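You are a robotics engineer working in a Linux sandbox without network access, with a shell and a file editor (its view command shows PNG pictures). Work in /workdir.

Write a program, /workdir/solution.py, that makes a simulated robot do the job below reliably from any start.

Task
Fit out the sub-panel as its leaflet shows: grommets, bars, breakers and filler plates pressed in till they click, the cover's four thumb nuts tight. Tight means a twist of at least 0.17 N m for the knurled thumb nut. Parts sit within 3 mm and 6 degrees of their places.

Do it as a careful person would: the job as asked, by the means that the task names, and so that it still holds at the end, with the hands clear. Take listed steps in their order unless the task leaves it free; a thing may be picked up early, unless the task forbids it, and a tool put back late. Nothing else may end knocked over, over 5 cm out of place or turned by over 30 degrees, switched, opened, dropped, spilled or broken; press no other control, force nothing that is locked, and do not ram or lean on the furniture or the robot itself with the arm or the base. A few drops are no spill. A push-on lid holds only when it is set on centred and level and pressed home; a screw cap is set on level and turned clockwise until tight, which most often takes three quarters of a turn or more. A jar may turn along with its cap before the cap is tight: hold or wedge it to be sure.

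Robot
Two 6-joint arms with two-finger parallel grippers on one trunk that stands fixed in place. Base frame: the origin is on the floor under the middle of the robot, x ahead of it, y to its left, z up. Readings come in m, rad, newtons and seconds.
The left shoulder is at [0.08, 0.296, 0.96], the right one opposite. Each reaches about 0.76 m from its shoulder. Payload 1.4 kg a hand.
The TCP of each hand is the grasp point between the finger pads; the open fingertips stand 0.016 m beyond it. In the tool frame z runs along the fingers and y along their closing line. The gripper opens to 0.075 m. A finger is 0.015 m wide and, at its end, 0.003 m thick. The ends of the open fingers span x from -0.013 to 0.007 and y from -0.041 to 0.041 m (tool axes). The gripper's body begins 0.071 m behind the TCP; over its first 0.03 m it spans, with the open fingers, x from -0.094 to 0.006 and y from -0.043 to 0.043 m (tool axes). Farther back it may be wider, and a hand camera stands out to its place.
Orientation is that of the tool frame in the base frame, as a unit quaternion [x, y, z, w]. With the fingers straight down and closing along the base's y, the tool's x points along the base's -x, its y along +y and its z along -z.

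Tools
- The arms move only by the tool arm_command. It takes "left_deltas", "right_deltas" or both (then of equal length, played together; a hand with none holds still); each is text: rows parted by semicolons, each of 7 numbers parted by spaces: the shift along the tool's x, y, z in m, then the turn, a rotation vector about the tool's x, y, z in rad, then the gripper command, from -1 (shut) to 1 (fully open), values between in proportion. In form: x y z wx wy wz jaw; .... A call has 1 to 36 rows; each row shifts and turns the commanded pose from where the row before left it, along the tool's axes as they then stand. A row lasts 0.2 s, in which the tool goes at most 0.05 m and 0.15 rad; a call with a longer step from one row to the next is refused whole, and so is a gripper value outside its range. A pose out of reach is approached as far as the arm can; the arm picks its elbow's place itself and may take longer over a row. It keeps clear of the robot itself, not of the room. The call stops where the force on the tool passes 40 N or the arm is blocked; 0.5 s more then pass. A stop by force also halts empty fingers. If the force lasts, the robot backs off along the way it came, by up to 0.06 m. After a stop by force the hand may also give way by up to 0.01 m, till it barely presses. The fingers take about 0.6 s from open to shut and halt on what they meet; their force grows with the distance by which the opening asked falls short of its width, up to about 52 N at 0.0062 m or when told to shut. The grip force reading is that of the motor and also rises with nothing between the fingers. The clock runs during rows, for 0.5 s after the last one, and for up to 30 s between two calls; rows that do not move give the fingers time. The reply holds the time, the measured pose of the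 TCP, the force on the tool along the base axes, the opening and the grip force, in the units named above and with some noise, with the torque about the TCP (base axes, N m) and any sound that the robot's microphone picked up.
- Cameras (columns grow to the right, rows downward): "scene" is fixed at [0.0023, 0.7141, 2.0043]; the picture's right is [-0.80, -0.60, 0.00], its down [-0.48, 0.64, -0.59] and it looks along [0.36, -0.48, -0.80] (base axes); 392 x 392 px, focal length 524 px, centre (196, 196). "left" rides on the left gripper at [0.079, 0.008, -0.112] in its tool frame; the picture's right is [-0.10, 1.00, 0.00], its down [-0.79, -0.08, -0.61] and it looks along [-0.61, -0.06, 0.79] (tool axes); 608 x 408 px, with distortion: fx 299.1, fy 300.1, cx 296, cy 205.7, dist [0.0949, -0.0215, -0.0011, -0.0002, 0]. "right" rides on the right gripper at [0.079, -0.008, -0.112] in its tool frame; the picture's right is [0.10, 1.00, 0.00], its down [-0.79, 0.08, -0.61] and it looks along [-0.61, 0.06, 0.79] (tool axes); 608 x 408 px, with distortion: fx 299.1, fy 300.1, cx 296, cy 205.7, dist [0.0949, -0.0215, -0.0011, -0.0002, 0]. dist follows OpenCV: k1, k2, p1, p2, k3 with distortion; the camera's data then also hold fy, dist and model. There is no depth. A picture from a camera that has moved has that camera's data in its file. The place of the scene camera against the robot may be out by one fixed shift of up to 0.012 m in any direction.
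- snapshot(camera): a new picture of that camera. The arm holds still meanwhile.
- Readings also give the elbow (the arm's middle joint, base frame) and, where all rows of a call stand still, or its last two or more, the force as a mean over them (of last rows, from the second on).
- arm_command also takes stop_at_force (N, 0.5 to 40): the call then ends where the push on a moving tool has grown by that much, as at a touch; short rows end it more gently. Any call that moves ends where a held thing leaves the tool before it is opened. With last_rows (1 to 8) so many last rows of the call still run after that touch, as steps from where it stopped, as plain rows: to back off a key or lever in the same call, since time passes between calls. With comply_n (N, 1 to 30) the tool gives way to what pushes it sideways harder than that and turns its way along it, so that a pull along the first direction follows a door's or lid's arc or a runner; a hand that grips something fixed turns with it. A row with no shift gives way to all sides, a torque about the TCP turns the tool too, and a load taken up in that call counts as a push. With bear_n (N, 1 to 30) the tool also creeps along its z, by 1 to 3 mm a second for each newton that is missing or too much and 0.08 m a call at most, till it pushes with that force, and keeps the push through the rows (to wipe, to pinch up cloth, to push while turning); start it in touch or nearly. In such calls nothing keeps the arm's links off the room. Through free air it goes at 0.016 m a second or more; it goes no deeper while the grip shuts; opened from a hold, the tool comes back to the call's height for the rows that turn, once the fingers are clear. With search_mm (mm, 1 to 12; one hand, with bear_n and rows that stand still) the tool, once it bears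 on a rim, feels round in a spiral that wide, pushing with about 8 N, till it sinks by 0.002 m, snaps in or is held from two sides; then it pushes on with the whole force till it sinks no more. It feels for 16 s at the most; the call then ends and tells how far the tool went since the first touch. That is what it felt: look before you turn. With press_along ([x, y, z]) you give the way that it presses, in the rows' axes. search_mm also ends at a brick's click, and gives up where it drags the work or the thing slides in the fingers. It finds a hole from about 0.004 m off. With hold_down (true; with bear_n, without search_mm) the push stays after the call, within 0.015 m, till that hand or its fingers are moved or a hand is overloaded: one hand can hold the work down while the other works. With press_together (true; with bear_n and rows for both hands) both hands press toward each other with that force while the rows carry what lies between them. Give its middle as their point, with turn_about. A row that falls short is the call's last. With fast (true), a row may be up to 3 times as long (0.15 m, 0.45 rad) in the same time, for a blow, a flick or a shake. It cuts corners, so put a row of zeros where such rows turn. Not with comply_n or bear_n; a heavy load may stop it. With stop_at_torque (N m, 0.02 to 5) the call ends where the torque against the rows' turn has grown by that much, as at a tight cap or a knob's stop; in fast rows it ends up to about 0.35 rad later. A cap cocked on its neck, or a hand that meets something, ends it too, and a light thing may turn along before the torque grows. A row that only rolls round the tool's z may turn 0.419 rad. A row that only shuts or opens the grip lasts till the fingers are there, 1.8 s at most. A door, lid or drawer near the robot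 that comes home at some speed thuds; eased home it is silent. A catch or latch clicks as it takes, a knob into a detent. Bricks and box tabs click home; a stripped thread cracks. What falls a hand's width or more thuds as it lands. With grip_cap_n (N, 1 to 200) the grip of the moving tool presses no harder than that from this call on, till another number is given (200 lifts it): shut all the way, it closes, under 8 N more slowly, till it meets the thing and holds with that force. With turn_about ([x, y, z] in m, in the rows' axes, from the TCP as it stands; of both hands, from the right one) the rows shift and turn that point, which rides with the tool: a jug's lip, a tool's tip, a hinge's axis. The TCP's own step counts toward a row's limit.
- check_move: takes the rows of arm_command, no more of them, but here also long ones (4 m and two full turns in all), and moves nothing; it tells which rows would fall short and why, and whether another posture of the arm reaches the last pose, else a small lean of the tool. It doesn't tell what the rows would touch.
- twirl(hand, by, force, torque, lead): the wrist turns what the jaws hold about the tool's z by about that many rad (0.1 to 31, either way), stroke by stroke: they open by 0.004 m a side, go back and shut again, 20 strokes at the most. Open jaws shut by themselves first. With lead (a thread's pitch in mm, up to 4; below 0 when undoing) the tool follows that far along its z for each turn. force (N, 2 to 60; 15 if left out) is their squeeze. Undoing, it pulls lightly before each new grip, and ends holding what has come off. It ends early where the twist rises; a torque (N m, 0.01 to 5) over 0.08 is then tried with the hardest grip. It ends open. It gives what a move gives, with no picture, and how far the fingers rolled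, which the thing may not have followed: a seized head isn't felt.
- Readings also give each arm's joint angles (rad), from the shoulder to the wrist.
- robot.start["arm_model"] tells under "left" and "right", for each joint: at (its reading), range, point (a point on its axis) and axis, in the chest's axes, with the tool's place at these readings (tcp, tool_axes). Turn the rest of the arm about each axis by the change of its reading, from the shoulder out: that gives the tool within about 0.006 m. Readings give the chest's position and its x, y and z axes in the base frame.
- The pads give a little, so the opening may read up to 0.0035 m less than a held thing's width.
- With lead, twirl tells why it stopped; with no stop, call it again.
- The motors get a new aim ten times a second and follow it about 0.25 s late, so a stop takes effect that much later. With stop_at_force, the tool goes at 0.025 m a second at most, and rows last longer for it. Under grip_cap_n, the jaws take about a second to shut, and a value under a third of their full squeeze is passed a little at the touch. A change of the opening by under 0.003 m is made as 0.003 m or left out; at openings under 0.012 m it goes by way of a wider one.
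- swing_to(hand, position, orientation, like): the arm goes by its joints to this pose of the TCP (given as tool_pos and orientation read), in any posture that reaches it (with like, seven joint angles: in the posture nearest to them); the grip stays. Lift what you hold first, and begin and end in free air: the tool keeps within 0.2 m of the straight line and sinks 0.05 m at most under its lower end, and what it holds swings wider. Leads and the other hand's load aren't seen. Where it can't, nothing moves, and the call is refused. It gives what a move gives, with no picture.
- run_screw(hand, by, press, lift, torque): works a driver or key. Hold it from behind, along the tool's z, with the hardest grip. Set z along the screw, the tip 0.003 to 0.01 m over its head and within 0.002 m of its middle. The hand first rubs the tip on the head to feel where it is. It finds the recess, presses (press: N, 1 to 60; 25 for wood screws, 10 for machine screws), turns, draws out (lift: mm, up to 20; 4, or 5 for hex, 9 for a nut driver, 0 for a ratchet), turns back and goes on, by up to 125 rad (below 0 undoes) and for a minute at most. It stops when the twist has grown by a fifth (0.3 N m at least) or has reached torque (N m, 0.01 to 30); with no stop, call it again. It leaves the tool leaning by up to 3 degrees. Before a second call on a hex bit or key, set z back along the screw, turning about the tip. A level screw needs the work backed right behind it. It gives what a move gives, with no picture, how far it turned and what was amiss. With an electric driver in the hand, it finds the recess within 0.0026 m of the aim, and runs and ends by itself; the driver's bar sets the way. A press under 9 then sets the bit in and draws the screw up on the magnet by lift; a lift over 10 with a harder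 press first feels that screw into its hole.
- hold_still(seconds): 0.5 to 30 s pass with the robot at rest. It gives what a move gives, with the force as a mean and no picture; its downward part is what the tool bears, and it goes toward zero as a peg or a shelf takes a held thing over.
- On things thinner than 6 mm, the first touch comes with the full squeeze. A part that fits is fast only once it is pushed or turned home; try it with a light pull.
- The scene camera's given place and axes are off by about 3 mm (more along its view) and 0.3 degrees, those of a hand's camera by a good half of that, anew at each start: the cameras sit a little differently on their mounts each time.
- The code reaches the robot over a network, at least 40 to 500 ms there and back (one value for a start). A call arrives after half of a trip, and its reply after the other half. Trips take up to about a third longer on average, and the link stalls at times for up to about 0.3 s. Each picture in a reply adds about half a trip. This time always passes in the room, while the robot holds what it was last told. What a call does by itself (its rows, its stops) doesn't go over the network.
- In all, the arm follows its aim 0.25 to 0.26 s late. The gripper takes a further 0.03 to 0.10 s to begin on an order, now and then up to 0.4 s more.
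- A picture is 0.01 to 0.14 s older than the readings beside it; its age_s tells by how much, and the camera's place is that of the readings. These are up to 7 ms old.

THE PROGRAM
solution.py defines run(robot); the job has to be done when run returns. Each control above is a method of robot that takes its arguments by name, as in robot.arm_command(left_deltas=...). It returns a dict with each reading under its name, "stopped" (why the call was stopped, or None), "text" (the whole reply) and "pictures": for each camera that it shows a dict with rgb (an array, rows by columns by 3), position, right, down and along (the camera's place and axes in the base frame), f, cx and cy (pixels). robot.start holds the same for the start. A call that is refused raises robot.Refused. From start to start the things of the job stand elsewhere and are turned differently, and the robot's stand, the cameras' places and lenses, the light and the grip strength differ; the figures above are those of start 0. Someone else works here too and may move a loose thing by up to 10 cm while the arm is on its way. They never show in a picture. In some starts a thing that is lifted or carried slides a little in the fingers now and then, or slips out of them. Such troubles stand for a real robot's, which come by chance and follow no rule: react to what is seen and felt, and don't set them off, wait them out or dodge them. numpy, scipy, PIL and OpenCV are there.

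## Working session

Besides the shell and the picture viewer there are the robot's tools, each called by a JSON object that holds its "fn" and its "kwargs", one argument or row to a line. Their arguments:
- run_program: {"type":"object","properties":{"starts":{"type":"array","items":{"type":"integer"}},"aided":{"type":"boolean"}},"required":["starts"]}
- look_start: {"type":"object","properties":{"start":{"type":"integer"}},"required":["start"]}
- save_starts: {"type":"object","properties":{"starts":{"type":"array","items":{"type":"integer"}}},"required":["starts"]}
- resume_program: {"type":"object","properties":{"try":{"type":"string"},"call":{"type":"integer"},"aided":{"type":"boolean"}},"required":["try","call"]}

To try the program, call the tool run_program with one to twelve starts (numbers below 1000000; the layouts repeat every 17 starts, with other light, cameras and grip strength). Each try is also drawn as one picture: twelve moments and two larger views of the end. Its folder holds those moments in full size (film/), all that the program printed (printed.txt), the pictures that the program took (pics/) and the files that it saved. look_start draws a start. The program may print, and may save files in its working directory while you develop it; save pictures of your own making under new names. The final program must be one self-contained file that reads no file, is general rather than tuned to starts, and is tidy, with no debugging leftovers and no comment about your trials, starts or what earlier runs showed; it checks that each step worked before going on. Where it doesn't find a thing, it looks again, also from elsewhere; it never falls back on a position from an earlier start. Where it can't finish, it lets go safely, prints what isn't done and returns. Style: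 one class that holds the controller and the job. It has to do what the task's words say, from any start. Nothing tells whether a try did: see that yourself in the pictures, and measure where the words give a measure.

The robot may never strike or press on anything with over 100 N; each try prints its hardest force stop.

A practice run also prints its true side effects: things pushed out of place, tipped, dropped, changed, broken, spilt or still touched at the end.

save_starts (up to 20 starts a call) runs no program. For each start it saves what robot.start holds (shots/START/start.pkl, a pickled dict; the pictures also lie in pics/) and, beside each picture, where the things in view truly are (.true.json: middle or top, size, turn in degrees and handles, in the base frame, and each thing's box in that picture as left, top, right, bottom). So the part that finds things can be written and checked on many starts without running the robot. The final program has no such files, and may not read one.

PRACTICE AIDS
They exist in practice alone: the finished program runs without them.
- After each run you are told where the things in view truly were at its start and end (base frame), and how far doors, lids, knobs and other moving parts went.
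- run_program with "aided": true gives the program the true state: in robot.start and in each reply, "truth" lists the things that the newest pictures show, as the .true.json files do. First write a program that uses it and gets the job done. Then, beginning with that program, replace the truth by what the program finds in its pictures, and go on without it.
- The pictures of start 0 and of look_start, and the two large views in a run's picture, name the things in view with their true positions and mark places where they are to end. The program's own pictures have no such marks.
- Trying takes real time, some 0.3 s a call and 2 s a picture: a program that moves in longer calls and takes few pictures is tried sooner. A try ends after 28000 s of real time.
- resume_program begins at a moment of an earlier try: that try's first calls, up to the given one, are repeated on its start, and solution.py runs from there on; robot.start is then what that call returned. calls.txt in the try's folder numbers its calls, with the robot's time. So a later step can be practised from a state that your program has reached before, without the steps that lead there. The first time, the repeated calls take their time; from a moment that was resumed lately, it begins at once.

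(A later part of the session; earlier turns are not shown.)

```bash
cd /workdir; cat src/e_job.py src/f_motion.py
```

```text
# ---------------------------------------------------------------- the controller and the job

# An arm's reading errors: its base (shift, turn), its joints' zeros, its camera's mount (shift, turn).
ERROR_MEAN = np.r_[0, 0, 0, 0, -0.016, 0, 0, 0.01, 0.015, -0.017, np.zeros(8)]
ERROR_SPREAD = np.r_[[0.002] * 3, 0.006, 0.008, 0.003, 0.015, 0.012, 0.015, 0.05, 0.04, 0.04, [0.002] * 3, [0.004] * 3]
BACKLASH = 0.0022
SPRINGS = np.array([80, 80, 80, 10, 10, 10])
STICTION = np.array([3.3, 13.5, 4.5, 5, 5.5, 4]) / 1000
FLEX = 0.075
FULL_OPENING = 0.075
SURVEY = [(0, 0.16, 1.0, 0), (0, 0.3, 1.02, 10), (5, 0.36, 1.04, 25), (-20, 0.34, 1.04, 25), (-22, 0.2, 1.0, 3)]
MEETINGS = frame((0.4, 0, 0.97), Rotation.random(900, random_state=0).as_rotvec())


class Setback(Exception):
    """A step did not go as planned."""


class Job:
    def __init__(self, robot):
        self.robot, self.reading = robot, robot.start
        self.hands = [self.new_hand(name, side) for name, side in (('left', 1), ('right', -1))]
        self.panel, self.sightings, self.parts, self.bounds, self.area = None, [], [], [], None

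    # ------------------------------------------------------------ readings and calibration

    def new_hand(self, name, side):
        arm = arm_geometry(self.reading['arm_model'][name], np.array([0, 0, 0.96]))
        hand = NS(name=name, side=side, arm=arm, errors=ERROR_MEAN.copy(), play=0.0, q=None, jaw=1.0, held=None,
                  grip=None, astray=False, bias=np.zeros(6), strain=np.zeros(6), mount_fits=[])
        self.read(hand)
        hand.aim = hand.q.copy()
        hand.mount = inv(forward(arm, hand.q)) @ develop(self.reading['pictures'][name]).read
        return hand

    def read(self, hand):
        """The joints' readings are coarse: sharpen them with the reading of the tool's pose."""
        r, arm = {key[len(hand.name) + 1:]: v for key, v in self.reading.items() if key.startswith(hand.name)}, hand.arm
        q = (np.array(r['joint angles'])[JOINTS] - arm.zero) * arm.sign
        back = inv(forward(arm, q))
        weight = 1 / np.repeat([1.2e-4, 1e-3], 3)
        J = twist(back @ forward(arm, q + 1e-4 * np.eye(6))).T * 1e4 * weight[:, None]
        miss = twist(back @ frame(r['tool_pos'], Rotation.from_quat(r['orientation']).as_rotvec())) * weight
        q += np.linalg.solve(J.T @ J + np.eye(6) / 4e-4 ** 2, J.T @ miss)
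        if hand.q is not None:
            hand.play = np.clip(hand.play + hand.q[0] - q[0], -BACKLASH, BACKLASH)
        hand.q, hand.width, hand.force, hand.moment = q, r['width'], np.array(r['force']), np.array(r['moment'])

    @staticmethod
    def base_of(hand, errors):
        return hand.arm.shifts[0] @ untwist(errors[:6]) @ inv(hand.arm.shifts[0])

    def tool(self, hand, q=None, play=None, errors=None):
        """Where the tool truly is at these readings."""
        q, errors = hand.q - hand.strain if q is None else q, hand.errors if errors is None else errors
        play = np.multiply.outer(hand.play if play is None else play, np.eye(6)[0])
        return self.base_of(hand, errors) @ forward(hand.arm, q + errors[6:12] + sag(hand.arm, q) + play)

    def joints(self, hand, T):
        """The readings at which the tool truly is at T."""
        q = inverse(hand.arm, inv(self.base_of(hand, hand.errors)) @ T)
        return q - hand.errors[6:12] - sag(hand.arm, q)

    def camera_mount(self, hand, errors=None):
        return hand.mount @ untwist((hand.errors if errors is None else errors)[12:])

    def view_of(self, hand, picture):
        view = develop(picture)
        view.hand, view.play, view.width = hand, hand.play, hand.width
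        view.q = inverse(hand.arm, view.read @ inv(hand.mount)) - hand.strain
        back = inv(self.camera_mount(hand))
        hit = cast(hand_shapes(hand.width, back, PALM), rays_at(view, coarse_pixels(view)))
        blocked = (hit.thing >= 0).reshape(-1, len(range(0, view.size[0], COARSE))).astype(np.uint8)
        view.whole = view.valid
        view.valid = view.whole & (cv2.dilate(cv2.resize(blocked, view.size), np.ones((9, 9))) == 0)
        return self.locate(view)

    def locate(self, view):
        view.pose = self.tool(view.hand, view.q, view.play) @ self.camera_mount(view.hand)
        return view

    def sight_panel(self, view, found):
        """Keep a fit of the panel for the calibration; a little is allowed for what the arm's model lacks."""
        loose = np.linalg.inv(found.info + stiffness(1, 1)) + np.linalg.inv(stiffness(4e-4, 0.0015))
        self.sightings.append(NS(hand=view.hand, q=view.q, play=view.play, back=inv(found.T),
                                 root=np.linalg.cholesky(np.linalg.inv(loose)).T))

    def calibrate(self):
        """Fit the panel's place and both arms' reading errors to all sightings of the panel."""
        stacks = [[np.array([getattr(s, key) for s in self.sightings if s.hand is hand])
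                   for key in ('q', 'play', 'back', 'root')] for hand in self.hands]

        def place(x):
            return frame((x[0], x[1], TABLE_Z + PANEL_HEIGHT / 1000), (0, 0, x[2]))

        def misses(x):
            errors = x[3:].reshape(2, -1)
            out = [((errors - ERROR_MEAN) / ERROR_SPREAD).ravel()]
            for hand, e, (q, play, back, root) in zip(self.hands, errors, stacks):
                out += [m.root @ twist(m.back @ inv(self.camera_mount(hand, e))) for m in hand.mount_fits]
                if len(q):
                    seen = inv(self.tool(hand, q, play, e) @ self.camera_mount(hand, e)) @ place(x)
                    out.append(np.einsum('nij,nj->ni', root, twist(back @ seen)).ravel())
            return np.concatenate(out)

        start = np.r_[twist(self.panel)[[0, 1, 5]], self.hands[0].errors, self.hands[1].errors]
        x = settle_fit(misses, start, len(start) - 3)
        self.panel = place(x)
        self.hands[0].errors, self.hands[1].errors = x[3:].reshape(2, -1)
        self.misses = misses(x)  #dbg

    def fit_mount(self, view):
        """The open fingers in a picture tell how the camera sits on the hand."""
        hand = view.hand
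        pair = shape([solid('hand', put(T, s.pts) * 1000, step=2)
                      for model, T in hand_shapes(view.width)[:2] for s in model.solids[:2]])
        lower = NS(**{**vars(view), 'valid': view.whole & (np.arange(view.size[1]) < view.centre[1] + 90)[:, None]})
        found = fit(lower, pair, inv(hand.mount), prior=stiffness(0.02, 0.004), reaches=(5, 3, 2))
        if found and found.score > 0.4:
            loose = np.linalg.inv(found.info + stiffness(0.02, 0.004)) + np.linalg.inv(stiffness(4e-4, 0.002))
            hand.mount_fits.append(NS(back=inv(found.T), root=np.linalg.cholesky(np.linalg.inv(loose)).T))

    # ------------------------------------------------------------ finding the panel

    def spot_panel(self, view):
        """Search one view for the panel, by its colours and then by its edges."""
        view.suits = rate_paints(view)
        explain(view, [(TABLE, frame((0, 0, TABLE_Z)))])
        trials = grid(np.arange(0.25, 0.76, 0.025), np.arange(-0.4, 0.41, 0.025), np.radians(np.arange(-150, -29, 12)))
        poses = flat_poses(trials, TABLE_Z + PANEL_HEIGHT / 1000)
        gain, area = gains(view, PANEL_DOTS, poses)
        if area[gain.argmax()] < 15000:
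            return None
        T = inv(view.pose) @ poses[gain.argmax()]
        for span, count, blur in (((0.045, 0.045, 0.21), (17, 17, 11), 2.5), ((0.008, 0.008, 0.04), (7, 7, 7), 1.5)):
            poses = T @ flat_poses(grid(*[np.linspace(-1, 1, n) for n in count]) * span, 0)
            T = poses[edge_gains(view, outline(view, PANEL, T), poses, blur).argmax()]
        view.coarse, view.best = T, (gain.max(), area[gain.argmax()])  #dbg
        found = fit(view, PANEL, T, reaches=(10, 8, 6, 4, 3, 2, 1.5))
        return found if found and found.score > 0.45 and found.count > 400 else None

    # ------------------------------------------------------------ moving

    def send(self, hand, aims, **options):
        """Command a list of postures, one a row."""
        aims = np.clip(aims, *(hand.arm.limits + (0.02, -0.02)).T)
        for i in range(0, len(aims), 36):
            poses = forward(hand.arm, np.vstack([hand.aim, aims[i:i + 36]]))
            rows = np.c_[twist(inv(poses[:-1]) @ poses[1:]), np.full(len(poses) - 1, hand.jaw)]
            text = ';'.join(' '.join(f'{v:.6f}' for v in row) for row in rows)
            self.reading = self.robot.arm_command(**{hand.name + '_deltas': text}, **options)
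            for each in self.hands:
                self.read(each)
            hand.aim = np.array(aims[i:i + 36][-1])
            odd = {k: v for k, v in self.reading.items() if not k.startswith(('left_', 'right_', 'chest', 'stop', 'left joints', 'right joints')) and k not in ('time', 'text', 'pictures', 'truth')}  #dbg
            if odd: log('   reply:', odd)  #dbg
            short = [text for key, text in self.reading.items() if 'out of reach' in key]
            if self.reading['stopped'] or short:
                hand.aim, hand.astray, hand.strain = hand.q.copy(), True, np.zeros(6)
                raise Setback(self.reading['stopped'] or short[0])

    def glide(self, hand, postures, step=0.04, **options):
        """Aim through these postures, easing in and out."""
        knots = np.vstack([hand.aim, postures])
        fine = np.vstack([np.linspace(a, b, 12, endpoint=False) for a, b in zip(knots, knots[1:])] + [knots[-1]])
        poses = forward(hand.arm, fine)
        moves = twist(inv(poses[:-1]) @ poses[1:])
        rows = np.r_[0, np.cumsum(np.maximum(norm(moves[:, :3]) / step, norm(moves[:, 3:]) / min(0.13, 5 * step)) + 1e-9)]
        count = int(np.ceil(rows[-1])) + (2 if rows[-1] > 1 else 0)
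        pace = np.minimum(np.minimum(np.arange(count), np.arange(count)[::-1]) + 0.7, 2.2)
        times = np.cumsum(pace) / pace.sum() * rows[-1]
        self.send(hand, np.array([np.interp(times, rows, column) for column in fine.T]).T, **options)

    def set_jaw(self, hand, width, **options):
        hand.jaw = float(np.clip(2 * width / FULL_OPENING - 1, -1, 1))
        self.send(hand, [hand.aim], **options)

    def snapshot(self, hand):
        return self.view_of(hand, self.robot.snapshot(camera=hand.name)['pictures'][hand.name])

    def rates(self, hand, q, point=(0, 0, 0)):
        """Shift of a point of the tool, and its turn, per turn of each joint (base axes)."""
        F = link_frames(hand.arm, q)
        axes = np.array([F[j][:3, AXES[j]] for j in range(6)])
        return np.c_[np.cross(axes, put(F[6], point) - np.array([T[:3, 3] for T in F[:6]])), axes].T

    def move(self, hand, postures, step=0.04, free=True):
        """Bring the readings along these postures, allowing for the joints' friction and for their sag under load."""
        knots, hand.strain = np.vstack([hand.q - hand.strain, postures]), np.zeros(6)
        way = np.tanh(np.diff(knots, axis=0) / 0.0015)
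        friction = STICTION * (1, 2 * norm(forward(hand.arm, knots[-1])[:2, 3] - hand.arm.links[0, :2]), 1, 1, 1, 1)
        self.glide(hand, knots + hand.bias + friction * np.vstack([way[:1], way]), step)
        lag = hand.aim - hand.q
        if free:
            hand.bias += 0.5 * (lag - friction * way[-1] - hand.bias) * (np.abs(knots[-1] - knots[-2]) > 0.0015)
            hand.bias = hand.bias.clip(lag - friction - 0.004, lag + friction + 0.004).clip(-0.04, 0.04)

    def slide(self, hand, T, step=0.012, free=True):
        """Take the tool to T in a straight line."""
        here = self.tool(hand)
        way = twist(inv(here) @ T)
        shares = np.linspace(0, 1, 2 + int(norm(way[:3]) / 0.02 + norm(way[3:]) / 0.1))[1:, None]
        self.move(hand, self.joints(hand, here @ untwist(shares * way)), step, free)

    def miss(self, hand, T, point=PAD):
        return put(self.tool(hand), point) - put(T, point)

    def correct(self, hand, T, point, spare=0.002, free=True):
        """One step toward T that leaves small errors of height and turn alone, since chasing them only adds jitter."""
        here, miss = self.tool(hand), self.miss(hand, T, point)
        turn, pivot = twist(T @ inv(here))[3:], put(here, point)
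        shift = miss.clip(-spare, spare) * UP - miss
        self.slide(hand, frame(pivot + shift, turn - turn.clip(-0.008, 0.008)) @ frame(-pivot) @ here, 0.006, free)

    def settle(self, hand, T, within=0.001, point=PAD, tries=8, spare=0.002):
        """Correct till a point of the tool is where it should be."""
        trace = []  #dbg
        for _ in range(tries):
            miss = self.miss(hand, T, point)
            trace.append(f'{norm(miss[:2]) * 1000:.1f}/{miss[Z] * 1000:.0f}')  #dbg
            if norm(miss[:2]) < within and abs(miss[Z]) < spare:
                break
            self.correct(hand, T, point, spare / 2)
        log('   settle', *trace, (self.miss(hand, T, point) * 1000).round(1))  #dbg

    def press(self, hand, T, force, point):
        """Push with a force (base axes) at a point of the tool, which is kept over its place at T; gives the force made."""
        q = self.joints(hand, lifted(T, self.miss(hand, T, point)[Z]))
        push = force @ self.rates(hand, q, point)[:3] / SPRINGS
        share = min(1, 0.114 / (norm(forward(hand.arm, q + push)[:3, 3] - forward(hand.arm, q)[:3, 3]) + 1e-6))
        self.glide(hand, [q + hand.bias + (1 + FLEX) * share * push], 0.012)
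        hand.strain = FLEX * (hand.aim - hand.q - hand.bias)
        return share * force

    def regain(self, hand):
        """After a halt the commanded pose is not known exactly: command one outright, a little higher."""
        T = lifted(forward(hand.arm, hand.q), 0.01)
        self.reading = self.robot.swing_to(hand=hand.name, position=T[:3, 3].tolist(), like=self.reading[hand.name + '_joint angles'],
                                           orientation=Rotation.from_matrix(T[:3, :3]).as_quat().tolist())
        self.read(hand)
        hand.aim, hand.astray = inverse(hand.arm, T), False
        log('   regain', ((hand.aim - hand.q) * 1000).round(), self.reading['stopped'])  #dbg

    @staticmethod
    def wrist_room(hand, postures):
        return gaps([(TRUNK, np.eye(4))], link_frames(hand.arm, postures)[3][..., :3, 3], 0.1) - 0.035

    def room_along(self, hand, postures):
        """The room that the hand and what it holds have at each posture."""
        tools, other = self.tool(hand, postures), self.other(hand)
        things = self.obstacles(hand.held) + hand_shapes(other.width, self.tool(other))
        room = hand_room(things, tools, np.full(len(tools), max(hand.width, (hand.jaw + 1) / 2 * FULL_OPENING)))
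        if hand.held:
            room = np.minimum(room, gaps(things, put(tools @ inv(hand.grip.tool), hand.held.kind.skin)).min(-1))
        return np.minimum(room, self.wrist_room(hand, postures))

    def travel(self, hand, goal):
        """Go to a posture by the simplest way that is clear."""
        rise, home = np.array([0, -0.12, 0, 0.12, 0, 0]), self.home(hand)
        ends = np.minimum(self.room_along(hand, np.array([hand.q, goal])), 0.016)
        ways = [[hand.q + a * rise, *via, goal + b * rise, goal] for via in ([], [home], [np.r_[goal[0], home[1:]]])
                for a, b in ((0, 0), (1, 1), (2, 1), (1, 2), (2, 2), (3, 3), (4, 4))]
        best = NS(room=-1)
        for way in ways:
            knots = np.vstack([hand.q, way])
            path = np.vstack([np.linspace(a, b, 1 + int(np.abs(b - a).max() / 0.03), endpoint=False) for a, b in zip(knots, knots[1:])])
            far = np.min([np.abs(path - q).max(1) / 0.1 + end / 0.016 for q, end in zip((hand.q, goal), ends)], 0).clip(0, 1)
            room = (self.room_along(hand, path) - 0.013 * far).min()
            if room > best.room:
                best = NS(room=room, way=knots[1:][norm(np.diff(knots, axis=0)) > 0])
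            if room > 0:
                break
        log(f'   travel {hand.name} way {ways.index(way) if False else len(best.way)} room {best.room * 1000:.0f} ends', (ends * 1000).round())  #dbg
        if len(best.way):
            self.move(hand, best.way)

    def home(self, hand):
        return self.joints(hand, aimed((0.22, 0.3 * hand.side, 1.0), 0, 0))

    def rest(self, hand):
        if np.abs(hand.q - self.home(hand)).max() > 0.1:
            self.travel(hand, self.home(hand))
```

```bash
cd /workdir; cat src/g_find.py src/h_plan.py
```

```text
    # ------------------------------------------------------------ finding the parts

    def scene(self, without=None):
        return [(TABLE, frame((0, 0, TABLE_Z))), (PANEL, self.panel)] + [
            (part.kind.model, part.pose) for part in self.parts if part is not without]

    def around(self, view, pose, without=None):
        """What may hide or border a thing at this pose, in the camera's frame."""
        back, toward = inv(view.pose), pose[:3, 3] - view.pose[:3, 3]
        things = self.scene(without)
        offsets = np.array([put(T, model.corners.mean(0)) for model, T in things]) - view.pose[:3, 3]
        reach = np.array([norm(model.high - model.low) / 2 + 0.09 for model, _ in things])
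        near = norm(np.cross(offsets, toward / norm(toward))) < reach
        return [(model, back @ T) for (model, T), keep in zip(things, near) if keep]

    @staticmethod
    def total_gain(views, dots, poses):
        total = np.zeros(len(poses))
        for view in views:
            P = put(inv(view.pose), poses[:, :3, 3])
            seen = np.flatnonzero((np.abs(pixels(view, P) - view.size / 2) < view.size / 2 + 40).all(1) & (norm(P) < 0.65))
            for some in np.array_split(seen, len(seen) // 2000 + 1):
                gain, area = gains(view, dots, poses[some])
                total[some] += gain - area
        return total

    def seeds(self, views):
        """Places on the table where the pictures show something that is not yet accounted for."""
        spots = put(self.panel, np.c_[grid(np.arange(-0.6, 0.6, 0.007), np.arange(-0.28, 0.23, 0.007), [-0.008])])
        total, count = np.zeros(len(spots)), np.full(len(spots), 1e-3)
        for view in views:
            P = put(inv(view.pose), spots)
            u, v = (pixels(view, P) / COARSE + 0.5).clip(0, np.array(view.depth.shape[::-1]) - 1).astype(int).T
            weight = (P[:, Z] < view.depth[v, u] + 0.003) * (P[:, Z] > 0) * (norm(P) < 0.65) / norm(P) ** 4
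            total, count = total + weight * view.gain[v, u].max(1), count + weight
        return spots[total / count > 1.0, :2]

    def refine(self, views, offer):
        """Climb from a rough pose on the table to the best gain near it."""
        kind, place = offer.kind, twist(offer.pose @ inv(offer.rest.pose))[[0, 1, 5]]
        steps = grid((0, -0.5, 0.5), (0, -0.5, 0.5), np.array([0, -1, 1]) / kind.radius if kind.turns else [0])
        for span in (1, 1, 0.5, 0.5, 0.25):
            places = place + span * kind.step * steps
            gain = self.total_gain(views, offer.rest.dots, flat_poses(places, TABLE_Z) @ offer.rest.pose)
            place = places[gain.argmax()]
        offer.pose, offer.merit = flat_poses(place, TABLE_Z) @ offer.rest.pose, gain.max()

    def fit_lying(self, view, part, reaches=(6, 3, 1.5)):
        """Fit a part that lies on something level to one view's edges."""
        prior, up = stiffness(0.006, 0.08 if part.kind.turns else 0.002), part.pose[Z, :3]
        prior += np.kron(np.diag([1, 0]), np.outer(up, up)) / 0.001 ** 2
        prior += np.kron(np.diag([0, 1]), np.eye(3) - np.outer(up, up)) / 0.004 ** 2
        return fit(view, part.kind.model, inv(view.pose) @ part.pose, self.around(view, part.pose, part), prior, reaches)

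    def sharpen(self, views, part):
        """Set a lying part's pose from the edges in the nearest views; gives how well they agree with it."""
        middle, found = put(part.pose, part.kind.middle), []
        for view in sorted(views, key=lambda view: norm(view.pose[:3, 3] - middle)):
            f = self.fit_lying(view, part) if len(found) < 3 else None
            if f and f.count > len(part.kind.model.marks) / 14:
                if f.score < 0.25 and not found:
                    return f.score
                shift = view.pose @ f.T @ inv(part.pose)
                found.append([*(put(shift, middle) - middle)[:2], twist(shift)[5], f.score, f.count / f.T[Z, 3] ** 4])
        if not found:
            return 0
        found = np.array(found)
        x, y, yaw = np.average(found[:, :3], 0, found[:, 4] * found[:, 3] ** 4 + 1e-9)
        part.pose = frame(middle + (x, y, 0)) @ about(Z, yaw) @ frame(-middle) @ part.pose
        return np.average(found[:, 3], 0, found[:, 4])

    def find_parts(self, views):
        """Add the parts that are not yet known. The best offer is checked ever more closely till it is taken or dropped."""
        for view in views:
            explain(view, self.scene())
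        for family in FAMILIES:
            seeds = self.seeds(views)
            offers = [offer for kind in family if self.missing(kind) and len(seeds) for offer in self.offers(views, kind, seeds)]
            patience = 60 * sum(self.missing(kind) for kind in family)
            while offers and patience:
                patience -= 1
                best = offers.pop(np.argmax([offer.merit for offer in offers]))
                if best.stage == 0:
                    self.refine(views, best)
                elif best.stage == 1:
                    best.score = self.sharpen(views, best)
                    best.merit = self.total_gain(views, best.rest.dots, best.pose[None])[0] * min(1, best.score / 0.62) ** 2
                else:
                    log('found', best.kind.name, put(best.pose, best.kind.middle).round(3), f'{best.score:.2f} {best.merit:.0f}')  #dbg
                    self.parts.append(best)
                    for view in views:
                        explain(view, [(best.kind.model, best.pose)], afresh=False)
                    offers = [offer for offer in offers if self.missing(offer.kind) and not overlap(offer, best)]
                    continue
                best.stage += 1
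                twin = any(o.kind is best.kind and o.stage >= best.stage and norm(twist(inv(o.pose) @ best.pose) * (1, 1, 1, 0.03, 0.03, 0.03)) < 0.003 for o in offers)
                if best.merit > 0 and best.score > 0.35 and not twin and not any(overlap(best, part) for part in self.parts):
                    offers.append(best)

    def missing(self, kind):
        return kind.count - sum(part.kind is kind for part in self.parts)

    def offers(self, views, kind, seeds):
        """Rough poses of a kind of part that suit the pictures better than those next to them."""
        yaws = np.arange(0, 2 * np.pi / kind.turns, min(0.35, 2 * kind.step / kind.radius)) if kind.turns else np.zeros(1)
        seeds = np.unique(np.round(seeds / kind.step), axis=0) * kind.step
        places = np.c_[np.repeat(seeds, len(yaws), 0), np.tile(yaws, len(seeds))]
        found = []
        for rest in kind.rests:
            poses = flat_poses(places, TABLE_Z) @ rest.pose
            gain = np.zeros(len(poses))
            likely = self.total_gain(views, rest.key, poses) > 0 if len(rest.key) else gain == 0
            gain[likely] = self.total_gain(views, rest.few, poses[likely])
            while gain.max() > 0:
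                i = gain.argmax()
                found.append(NS(kind=kind, rest=rest, pose=poses[i], merit=gain[i], stage=0, score=1))
                same_way = np.cos((places[:, 2] - places[i, 2]) * kind.turns) > 0.7
                gain[(norm(places[:, :2] - places[i, :2]) < 2.5 * kind.step) & same_way] = 0
        return found

    # ------------------------------------------------------------ planning how to hold a part

    def other(self, hand):
        return self.hands[hand is self.hands[0]]

    def obstacles(self, without=None):
        return self.scene(without) + self.bounds + [(TRUNK, np.eye(4))]

    def ease(self, hand, poses, grips, things=None, spare=0.01):
        """From 0 to 1 for each pose of a part and each grip: how well the hand gets there from above."""
        tools = poses[:, None] @ grips.tool
        score = np.min([slack(hand.arm, self.joints(hand, lifted(tools, h))) for h in (0, 0.05)], 0)
        score = np.sqrt((score / 0.35).clip(0, 1))
        if things is not None:
            score *= (0.6 - 0.4 * tools[..., Z, Z]) * (tools[..., Z, Z] < -0.4)
            i, k = np.nonzero(score)
            room = hand_room(things, lifted(tools[i, k], 0.003), np.minimum(grips.width[k] + spare, FULL_OPENING))
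            room = np.minimum(room, self.wrist_room(hand, self.joints(hand, tools[i, k])))
            score[i, k] *= ((room - 0.0015) / 0.004).clip(0, 1)
        return score

    def stages(self, part):
        """Free places on the table where a part can be stood to be taken anew, each with its yaws."""
        things, kind = self.scene(part)[1:], part.kind
        spots = grid(np.arange(0.2, 0.75, 0.02), np.arange(-0.55, 0.55, 0.02), [TABLE_Z + 0.005])
        inside = -(spots[:, :2] @ self.area[:, :2].T + self.area[:, 2]).max(1)
        free = np.minimum(gaps(things, spots, 0.15), 3 * inside + 0.02)
        free -= 0.012 + (kind.model.high - kind.model.low)[:2].min() / 2
        free, places = free.clip(0, 0.04) / (0.2 + norm(spots[:, :2] - (0.35, 0))), []
        while len(places) < 12 and free.any():
            spot = spots[free.argmax()]
            free[norm(spots - spot) < 0.08] = 0
            poses = flat_poses(grid([spot[X]], [spot[Y]], np.radians(np.arange(0, 360, 15))), TABLE_Z)
            corners = put(poses, kind.model.corners)[..., :2]
            fits = (corners @ self.area[:, :2].T + self.area[:, 2]).max((1, 2)) < 0.02
            poses = poses[fits & (gaps(things, put(poses, kind.few[:, :3])).min(1) > 0.012)]
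            places += [poses] * (len(poses) > 0)
        return places

    def meetings(self, hand, grips):
        """How well a hand can hold a part by each grip at each of the poses for handing over."""
        tools = MEETINGS[:, None] @ grips.tool
        high = (put(tools, WRIST.corners).min(-2)[..., [X, Z]] > (0.15, TABLE_Z + 0.13)).all(-1)
        return self.ease(hand, MEETINGS, grips) * high * (tools[..., Y, Z] * hand.side < 0.1)

    @staticmethod
    def apart(first, second):
        """From 0 to 1 for each pair of grips: how much room two hands on one part leave each other."""
        room = np.zeros((len(first.tool), len(second.tool)))
        for i, (tool, width) in enumerate(zip(first.tool, first.width)):
            k = np.flatnonzero(second.tool[:, :3, Z] @ tool[:3, Z] < 0.3)
            things = hand_shapes(width, tool)[:2] + hand_shapes(width + 0.012, tool)
            room[i, k] = hand_room(things, second.tool[k], np.minimum(second.width[k] + 0.012, FULL_OPENING))
        return ((room - 0.002) / 0.006).clip(0, 1)

    def prospects(self, hand, part, grips, task, depth, memo):
        """For each grip: how well the part gets from there to its seat with so many changes of grip, and the next step."""
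        things, full = self.obstacles(part), grips_of(part.kind.name)
        seats = self.panel @ task.seat @ spins(part.kind)
        score = np.zeros((len(seats), len(grips.tool)))
        score[:, grips.seats] = self.ease(hand, seats, subset(grips, grips.seats), things, 0.006)
        value, steps = score.max(0), [NS(how='seat', pose=seats[i]) for i in score.argmax(0)]
        if not depth:
            return value, steps
        onward = {}
        for each in self.hands:
            if (each.name, depth) not in memo:
                memo[each.name, depth] = self.prospects(each, part, full, task, depth - 1, memo)[0] * full.worth
            useful = np.argsort(-memo[each.name, depth])[:min(80, np.count_nonzero(memo[each.name, depth]))]
            onward[each.name] = subset(full, useful), memo[each.name, depth][useful]

        def offer(scores, step):
            for k in np.flatnonzero(scores > value):
                value[k], steps[k] = scores[k], step(k)

        takes, worth = onward[self.other(hand).name]
        if part.kind.radius > 0.035 and len(worth):
            mine, its = self.meetings(hand, grips), self.meetings(self.other(hand), takes)
            both = np.array([(column[:, None] * its).max(0) for column in mine.T])
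            pairs = 0.6 * both * self.apart(grips, takes) * worth
            offer(pairs.max(1), lambda k: NS(how='hand over', grip=subset(takes, pairs[k].argmax()),
                                             pose=MEETINGS[(mine[:, k] * its[:, pairs[k].argmax()]).argmax()]))
        if 'stages' not in memo:
            memo['stages'] = self.stages(part)
        for poses in memo['stages'] if value.max() < 0.4 else ():
            after = np.max([(self.ease(each, poses, onward[each.name][0], things) * onward[each.name][1]).max(1, initial=0)
                            for each in self.hands], 0)
            if after.any():
                best = np.argsort(-after)[:np.count_nonzero(after)]
                poses, after = (poses[best], after[best, None]) if part.kind.turns else (poses, after.max())
                score = 0.5 * self.ease(hand, poses, grips, things) * after
                offer(score.max(0), lambda k: NS(how='stand', pose=poses[score[:, k].argmax()]))
        return value, steps

    def best_pick(self, part, task, depth):
        """The hand and grip to take a part with, and how well the whole way to its seat promises to go."""
        grips, poses, best, memo = grips_of(part.kind.name), part.pose @ spins(part.kind), NS(value=0), {}
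        for hand in self.hands:
            score = self.ease(hand, poses, grips, self.obstacles(part)) * grips.worth
            able = np.flatnonzero(score.any(0))
            if len(able):
                value, steps = self.prospects(hand, part, subset(grips, able), task, depth, memo)
                value *= score.max(0)[able]
                k = value.argmax()
                if value[k] > best.value:
                    best = NS(value=value[k], hand=hand, part=part, grip=subset(grips, able[k]), step=steps[k],
                              pick=score.max(0)[able[k]],  #dbg
                              pose=poses[score[:, able[k]].argmax()])
        return best
```

```bash
cd /workdir; cat src/i_act.py tools/x2.py tools/dbg.py tools/build.py tools/dev.py tools/show.py tools/lg tools/p1.py
```

```text
    # ------------------------------------------------------------ looking

    def survey(self):
        """Look over the table with both hands, calibrate the arms on the panel and find the parts."""
        views = []
        for hand in self.hands:
            self.fit_mount(self.view_of(hand, self.robot.start['pictures'][hand.name]))
        for hand in self.hands:
            hand.jaw = -1
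            self.move(hand, [self.home(hand)])
        for hand in self.hands:
            for heading, reach, height, lean in SURVEY:
                heading = np.radians(heading) * hand.side
                at = 0.06 + reach * np.cos(heading), 0.3 * hand.side + reach * np.sin(heading), height
                self.move(hand, [self.joints(hand, aimed(at, heading, np.radians(lean)))])
                views.append(self.snapshot(hand))
            self.move(hand, [self.home(hand)])
        for view in views:
            found = self.spot_panel(view)
            if found:
                self.panel = view.pose @ found.T
                self.sight_panel(view, found)
        self.calibrate()
        self.sightings = []
        for view in views:
            self.check_panel(self.locate(view))
        self.calibrate()
        for view in views:
            view.suits = rate_paints(self.locate(view))
        self.find_parts(views)
        self.area = ConvexHull(np.vstack([put(T, model.corners)[:, :2] for model, T in self.scene()[1:]])).equations

    def check_panel(self, view):
        back = inv(view.pose)
        others = [(model, back @ T) for model, T in self.scene()[2:]]
        found = fit(view, PANEL, back @ self.panel, others)
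        if found and found.score > 0.45 and found.count > 250:
            self.sight_panel(view, found)
        return found

    def look(self, hand, tag=''):
        """A new picture; where it shows the panel, it adds to the calibration."""
        self.carry()
        view, count = self.snapshot(hand), len(self.sightings)
        found = self.check_panel(view)
        if len(self.sightings) > count:
            off = twist(inv(self.panel) @ view.pose @ found.T)  #dbg
            self.calibrate()
            self.locate(view)
            self.carry()
            log(f'   panel {found.score:.2f} {found.count}', (off * 1000).round(1), (twist(inv(self.panel) @ view.pose @ found.T) * 1000).round(1))  #dbg
        keep(self, view, tag)  #dbg
        return view

    def carry(self):
        for hand in self.hands:
            if hand.held:
                hand.held.pose = self.tool(hand) @ inv(hand.grip.tool)

    def fit_held(self, view, hand):
        """See how a part sits in the fingers; it can only have slid and turned between the pads."""
        part, mount = hand.held, self.camera_mount(hand)
        others = hand_shapes(hand.width, inv(mount), PALM) + self.around(view, part.pose, part)
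        prior = stiffness((0.004, 0.0004, 0.004), (0.01, 0.15, 0.01), hand.grip.tool @ frame(PAD))
        found = fit(view, part.kind.model, inv(hand.grip.tool @ mount), others, prior, (10, 6, 4, 2.5, 1.5))
        if found:
            log(f'   held {found.score:.2f} {found.count}', (twist(inv(hand.grip.tool @ frame(PAD)) @ inv(mount @ found.T) @ frame(PAD)) * 1000).round(1))  #dbg
        if found and found.score > 0.3:
            hand.grip.tool = inv(mount @ found.T)
            self.carry()
            return True
        return False

    # ------------------------------------------------------------ taking, handing over and standing a part

    def close_on(self, hand, part, grip):
        self.set_jaw(hand, 0)
        log(f'   closed {hand.width * 1000:.1f} of {grip.width * 1000:.1f}', self.reading[hand.name + '_grip_force'])  #dbg
        if not -0.005 < hand.width - grip.width < 0.002:
            return False
        hand.held, hand.grip = part, NS(**vars(grip))
        return True

    def let_go(self, hand, spare):
        self.carry()
        self.set_jaw(hand, hand.grip.width + spare)
        hand.held = None

    def pick(self, plan):
        hand, part, grip = plan.hand, plan.part, plan.grip
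        part.pose, hand.jaw = plan.pose, min(1, 2 * (grip.width + 0.01) / FULL_OPENING - 1)
        self.rest(self.other(hand))
        self.travel(hand, self.joints(hand, lifted(part.pose @ grip.tool, 0.05)))
        before = part.pose  #dbg
        score = self.sharpen([self.look(hand, 'pick')], part)
        log(f'   sharpen {score:.2f}', (twist(inv(before) @ part.pose) * 1000).round(1))  #dbg
        T = part.pose @ grip.tool
        above = lifted(T, put(part.pose, part.kind.model.corners)[:, Z].max() + 0.011 - put(T, PAD)[Z])
        self.slide(hand, above)
        self.settle(hand, above, 0.0015)
        self.slide(hand, T)
        self.settle(hand, T, 0.0013, tries=4)
        closed = self.close_on(hand, part, grip)
        if not closed:
            self.set_jaw(hand, grip.width + 0.01)
        self.slide(hand, lifted(T, 0.05))
        return closed and self.fit_held(self.look(hand, 'held'), hand)

    def hand_over(self, hand, step):
        taker, part, grip = self.other(hand), hand.held, step.grip
        self.rest(taker)
        self.travel(hand, self.joints(hand, step.pose @ hand.grip.tool))
        self.carry()
        taker.jaw, back = min(1, 2 * (grip.width + 0.012) / FULL_OPENING - 1), frame((0, 0, -0.05))
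        self.travel(taker, self.joints(taker, part.pose @ grip.tool @ back))
        view = self.look(taker, 'offer')
        others = hand_shapes(hand.width, inv(view.pose) @ self.tool(hand), PALM)
        found = fit(view, part.kind.model, inv(view.pose) @ part.pose, others, stiffness(0.003, 0.02, frame(part.kind.middle)))
        log(f'   offered {found.score:.2f} {found.count}', (twist(inv(part.pose) @ view.pose @ found.T) * 1000).round(1))  #dbg
        T = (view.pose @ found.T if found and found.score > 0.3 else part.pose) @ grip.tool
        near = T @ frame((0, 0, -0.02))
        self.slide(taker, near)
        self.settle(taker, near, 0.0015)
        self.slide(taker, T)
        self.settle(taker, T, 0.0012, tries=5)
        if not self.close_on(taker, part, grip):
            self.set_jaw(taker, grip.width + 0.012)
            self.slide(taker, T @ back)
            return False
        self.let_go(hand, 0.012)
        self.slide(hand, self.tool(hand) @ frame((0, 0, -0.06)))
        self.rest(hand)
        return self.fit_held(self.look(taker, 'taken'), taker)

    def stand(self, hand, step):
        T = step.pose @ hand.grip.tool
        self.rest(self.other(hand))
        self.travel(hand, self.joints(hand, lifted(T, 0.05)))
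        self.slide(hand, lifted(T, 0.005))
        self.settle(hand, lifted(T, 0.005), 0.002)
        self.slide(hand, lifted(T, -0.003), 0.004, free=False)
        part = hand.held
        self.let_go(hand, 0.01)
        part.pose = flat_poses(twist(part.pose)[[0, 1, 5]], TABLE_Z)
        self.slide(hand, lifted(T, 0.05))
        log('   stood', self.sharpen([self.look(hand, 'stood')], part))

    def bring(self, task):
        """Get a part for a task into a hand, held so that it can be seated; gives the hand and the seat."""
        for _ in range(6):
            hand = next((hand for hand in self.hands if hand.held), None)
            if hand is None:
                for depth in range(3):
                    plan = max([self.best_pick(part, task, depth) for part in self.parts
                                if part.kind is task.kind and not hasattr(part, 'task')], key=lambda plan: plan.value, default=NS(value=0))
                    if plan.value > 0.3 * 0.4 ** depth:
                        break
                if not plan.value:
                    return None
                log(f'pick {task.kind.name} {plan.hand.name} depth {depth} value {plan.value:.2f} then {plan.step.how}', put(plan.pose, task.kind.middle).round(3))  #dbg
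                self.pick(plan)
                continue
            memo = {}
            for depth in range(3):
                (value,), (step,) = self.prospects(hand, hand.held, subset(hand.grip, None), task, depth, memo)
                if value > 0.2 * 0.4 ** depth:
                    break
            log(f'{step.how} {hand.name} depth {depth} value {value:.2f}')  #dbg
            if step.how == 'seat':
                return hand, step.pose
            self.hand_over(hand, step) if step.how == 'hand over' else self.stand(hand, step)
def heard(J): return [v for k,v in J.reading.items() if 'sound' in k or 'hear' in k]
def seat_test(J,hand,seat):
    part=hand.held; J.rest(J.other(hand)); br='breaker' in part.kind.name
    J.travel(hand,J.joints(hand,lifted(seat@hand.grip.tool,0.07 if br else 0.05)))
    J.fit_held(J.look(hand,'hover'),hand)
    for hgt in ([0.058,0.044,0.03,0.018] if br else [0.018]):
        point=inv(hand.grip.tool)[:3,3]; T=lifted(seat@hand.grip.tool,hgt); J.slide(hand,T); J.settle(hand,T,0.001,point)
    J.fit_held(J.look(hand,'near'),hand); point=inv(hand.grip.tool)[:3,3]; T=seat@hand.grip.tool
    def st(t): log('  ',t,(J.panel[:3,:3].T@J.miss(hand,T,point)*1000).round(1),np.degrees(twist(inv(seat)@J.tool(hand)@inv(hand.grip.tool))[3:]).round(1),'F',hand.force,*heard(J))
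    try:
      for off in [(0,0),(0,1.2),(0,-1.2),(1.2,0),(-1.2,0)]:
        G=frame(J.panel[:3,:2]@np.array(off)/1000)@T; J.settle(hand,lifted(G,0.013),0.0008,point); z=[]; tr=[]
        while len(z)<3 or z[-3]-z[-1]>0.0015:
            z.append(J.miss(hand,G,point)[Z]); J.correct(hand,lifted(G,z[-1]-0.003),point,0,False); tr.append((J.panel[:3,:3].T@J.miss(hand,T,point)*1000).round(1))
        log('   down',off,*tr)
        for F in (5,9,13,17,21,25,30,35):
            f=J.press(hand,G,-F*UP,point); st(f'press {-f[Z]:.0f}'); click=heard(J)
            if click or -f[Z]<F-0.1: break
        J.press(hand,G,0*UP,point); st('relaxed')
        if click: break
      J.fit_held(J.look(hand,'pressed'),hand)
      J.press(hand,G,5*UP,point); st('pull'); J.press(hand,G,0*UP,point)
    except Setback as e: log('setback',e); J.regain(hand)
    J.let_go(hand,0.006); J.slide(hand,lifted(T,0.05)); part.pose=seat; part.task=1; J.look(hand,'left')
def trial(robot,tasks):
    J=Job(Recorder(robot)); J.survey(); n=0
    for tk in [LEAFLET[i] for i in tasks]:
        try:
            r=J.bring(tk)
            if r: seat_test(J,*r)
        except Setback as e:
            log('SETBACK',e); n+=1
            for h in J.hands:
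                if h.astray: J.regain(h)
            if n>1 or any(h.held for h in J.hands): return
    for h in J.hands: J.rest(h)
import pickle as _pickle, time as _time
np.set_printoptions(suppress=True,linewidth=200)
_out=None; _rec=None; _n=[0,0.0]
def log(*a):
    global _out
    _out=_out or open('log.txt','w'); print('[%d %.0f]'%tuple(_n),*a,file=_out,flush=True)
class Recorder:
    def __init__(s,robot):
        s.r=robot; s.Refused=robot.Refused; s.start=robot.start; s.f=open('rec.pkl','wb'); s.keep('start',{},robot.start)
    def keep(s,name,k,r):
        _pickle.dump((name,k,{a:({c:{x:y for x,y in p.items() if x!='rgb'} for c,p in b.items()} if a=='pictures' else b) for a,b in r.items()}),s.f); s.f.flush()
        _n[1]=r.get('time',_n[1])
    def __getattr__(s,name):
        def call(**k):
            r=getattr(s.r,name)(**k); _n[0]+=1; s.keep(name,k,r); return r
        return call
_views=[]
def keep(J,view,tag):
    name=lambda p:p.kind.name
    _pickle.dump(dict(call=_n[0],tag=tag,hand=view.hand.name,pose=view.pose,f=view.f,centre=view.centre,rgb=cv2.imencode('.png',view.rgb)[1],valid=np.packbits(view.valid),whole=np.packbits(view.whole),panel=J.panel,
        parts=[(name(p),p.pose) for p in J.parts],mount=J.camera_mount(view.hand),hands=[(h.name,J.tool(h),h.width,[i for i,p in enumerate(J.parts) if p is h.held]) for h in J.hands]),open('views.pkl','ab'))
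    log('   view',len(_views),tag); _views.append(0)
import glob,sys,re
src=''.join(open(f).read() for f in sorted(glob.glob('/workdir/src/[a-y]_*.py')))
if __name__=='__main__':
    tail=open(sys.argv[1]).read() if len(sys.argv)>1 else ''
    open('/workdir/solution.py','w').write(src+'\n'+open('/workdir/tools/dbg.py').read()+'\n'+tail)
import pickle, glob, sys, time
import build,os
open('/tmp/all.py','w').write(build.src); exec(compile(build.src,'/tmp/all.py','exec'))
np.set_printoptions(suppress=True,linewidth=200)
def log(*a):
    if os.environ.get('V'): print(*a)
def draw(v, items, scale=2, crop=None, gamma=1):
    im = cv2.resize((255*(v.rgb/255.)**gamma).astype(np.uint8), None, fx=scale, fy=scale, interpolation=cv2.INTER_CUBIC)
    for uv, col in items:
        for p in uv: cv2.circle(im, tuple(int(x) for x in np.round(((p + 0.5) * scale - 0.5) * 8)), 6, col, -1, cv2.LINE_AA, 3)
    if crop is not None: 
        c=[int(max(0,x)*scale) for x in crop]; im = im[c[1]:c[3], c[0]:c[2]]
    return np.ascontiguousarray(cv2.rotate(im, cv2.ROTATE_180)[..., ::-1])
def sheet(ims,cols,out='/tmp/m.png',labels=None):
    H=max(i.shape[0] for i in ims);W=max(i.shape[1] for i in ims)
    ims=[cv2.copyMakeBorder(i,0,H-i.shape[0],0,W-i.shape[1],0) for i in ims]
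    for i,l in zip(ims,labels or []): cv2.putText(i,str(l),(3,13),0,0.42,(0,255,255),1)
    while len(ims)%cols: ims.append(np.zeros_like(ims[0]))
    cv2.imwrite(out,np.vstack([np.hstack(ims[i:i+cols]) for i in range(0,len(ims),cols)]))
def tcp(last,h): return frame(last[h+'_tool_pos'],Rotation.from_quat(last[h+'_orientation']).as_rotvec())
def records(run,pics=False):
    out=[]; f=open(f'/workdir/runs/{run}/rec.pkl','rb')
    while True:
        try: out.append(pickle.load(f))
        except (EOFError,pickle.UnpicklingError): break
    if pics:
        files={c:sorted(glob.glob(f'/workdir/runs/{run}/pics/*_{c}.png'),key=lambda f:int(f.split('/')[-1].split('_')[0])) for c in('left','right','scene')}
        for i,r in enumerate(out):
            for c,p in r[2].get('pictures',{}).items():
                p['file']=files[c].pop(0)
                if pics==True or i==0: load(p)
    return out
def load(p):
    if 'rgb' not in p: p['rgb']=cv2.imread(p['file'])[...,::-1]
    return p
def topmap(J,hi=(),k=420):
    im=np.full((int(0.62*k),int(1.3*k),3),(150,180,200),np.uint8); px=lambda P:np.c_[(0.62-P[:,1])*k,(0.8-P[:,0])*k]
    for m,T in J.scene()[1:]:
        for s in sorted(m.solids,key=lambda s:put(T,s.pts)[:,2].max()):
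            cv2.fillConvexPoly(im,cv2.convexHull((px(put(T,s.pts))*8).astype(np.int32)),list(PAINTS.values())[s.paint][::-1],cv2.LINE_AA,3)
    for P in hi: cv2.circle(im,tuple(px(P[None])[0].astype(int)),5,(255,0,255),-1)
    for h in J.hands: cv2.circle(im,tuple(px(np.array([[0.06,0.3*h.side]]))[0].astype(int)),int(0.67*k),(0,0,0),1)
    return im
def keep(*a): pass
def kept(run):
    out=[]; f=open(glob.glob(f'/workdir/runs/{run}*/views.pkl')[0],'rb')
    while True:
        try: out.append(NS(**pickle.load(f)))
        except (EOFError,pickle.UnpicklingError): return out
def opened(v):
    if v.rgb.ndim<3:
        v.rgb=cv2.imdecode(v.rgb,1); H,W=v.rgb.shape[:2]; v.size=np.array([W,H]); v.log=np.log(cv2.GaussianBlur(v.rgb.astype(np.float32),(0,0),0.8)+20)
        v.valid,v.whole=[np.unpackbits(a)[:H*W].reshape(H,W)>0 for a in(v.valid,v.whole)]
    return v
def overlay(v,scale=1,crop=None,gamma=0.7,marks=True):
    opened(v); b=inv(v.pose); things=[(PANEL,b@v.panel)]+[(KINDS[n].model,b@T) for n,T in v.parts]; hs=[x for n,T,w,_ in v.hands for x in hand_shapes(w,b@T,PALM)]
    items=[(outline(v,m,T,[t for t in things if t[1] is not T]+hs).uv[::2 if scale<2 else 1],(0,255,0) if m is PANEL else (255,0,255)) for m,T in things] if marks else []
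    return draw(v,items,scale,crop,gamma)
# show.py run '[view numbers]' scale cols [crop half-size w,h] [marks]
from dev import *
V=kept(sys.argv[1]); idx=eval(sys.argv[2]); sc=float(sys.argv[3]); w,h=eval(sys.argv[5])[:2] if len(sys.argv)>5 else (304,204); c=(eval(sys.argv[5])+(0,0))[2:4] if len(sys.argv)>5 else (0,0)
idx=[i for i,v in enumerate(V) if v.tag in idx.split(',')] if isinstance(idx,str) else list(idx)
sheet([overlay(V[i],sc,(304-c[0]-w,204-c[1]-h,304-c[0]+w,204-c[1]+h),marks=len(sys.argv)<7) for i in idx],int(sys.argv[4]),labels=[f'{i} {V[i].tag}' for i in idx])
#!/bin/bash
# lg RUN [exclude regex]
grep -v "found\|${2:-zzzz}" /workdir/runs/$1*/log.txt | cut -d']' -f2- | cut -c1-${W:-190} | tr -s ' ' | sed 's/\[ /[/g; s/ \]/]/g'
from t4 import *
def loaded(s):
    J=Job(NS(start=pickle.load(open(f'/workdir/shots/{s}/start.pkl','rb')))); J.panel,E=pickle.load(open(f'/workdir/data/cal_s{s}.pkl','rb'))
    for h,e in zip(J.hands,E): h.errors=e
    J.parts=[NS(kind=KINDS[n],pose=T) for n,T in pickle.load(open(f'/workdir/data/parts_s{s}.pkl','rb'))]
    J.area=ConvexHull(np.vstack([put(T,m.corners)[:,:2] for m,T in J.scene()[1:]])).equations
    return J
if __name__=='__main__':
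  for n in KINDS: t=time.time(); g=grips_of(n); print(n,len(g.tool),g.seats.sum(),'%.1f'%(time.time()-t),end='; ')
  print()
  for s in eval(sys.argv[1]):
    J=loaded(s); done=[]; line=[]; t=time.time()
    for tk in LEAFLET:
        c=[p for p in J.parts if p.kind is tk.kind and not any(p is d for d in done)]
        if not c: J.parts.append(NS(kind=tk.kind,pose=J.panel@tk.seat)); done.append(J.parts[-1]); line.append('--'); continue
        for depth in range(3):
            b=max([J.best_pick(p,tk,depth) for p in c],key=lambda b:b.value)
            if b.value>0.3*0.4**depth: break
        p=b.part if b.value else c[0]
        line.append('%s:%s'%(tk.kind.name[:3].strip(),'%s%d%s%02d'%(b.hand.name[0],depth,b.step.how[:3][-1],b.value*99) if b.value else 'FAIL(%.2f)'%max(J.ease(h,p.pose@spins(p.kind),grips_of(p.kind.name),J.obstacles(p)).max() for h in J.hands for p in c)))
        p.pose=J.panel@tk.seat; done.append(p)
    print(s,'%.0fs'%(time.time()-t),*line,flush=True)
```

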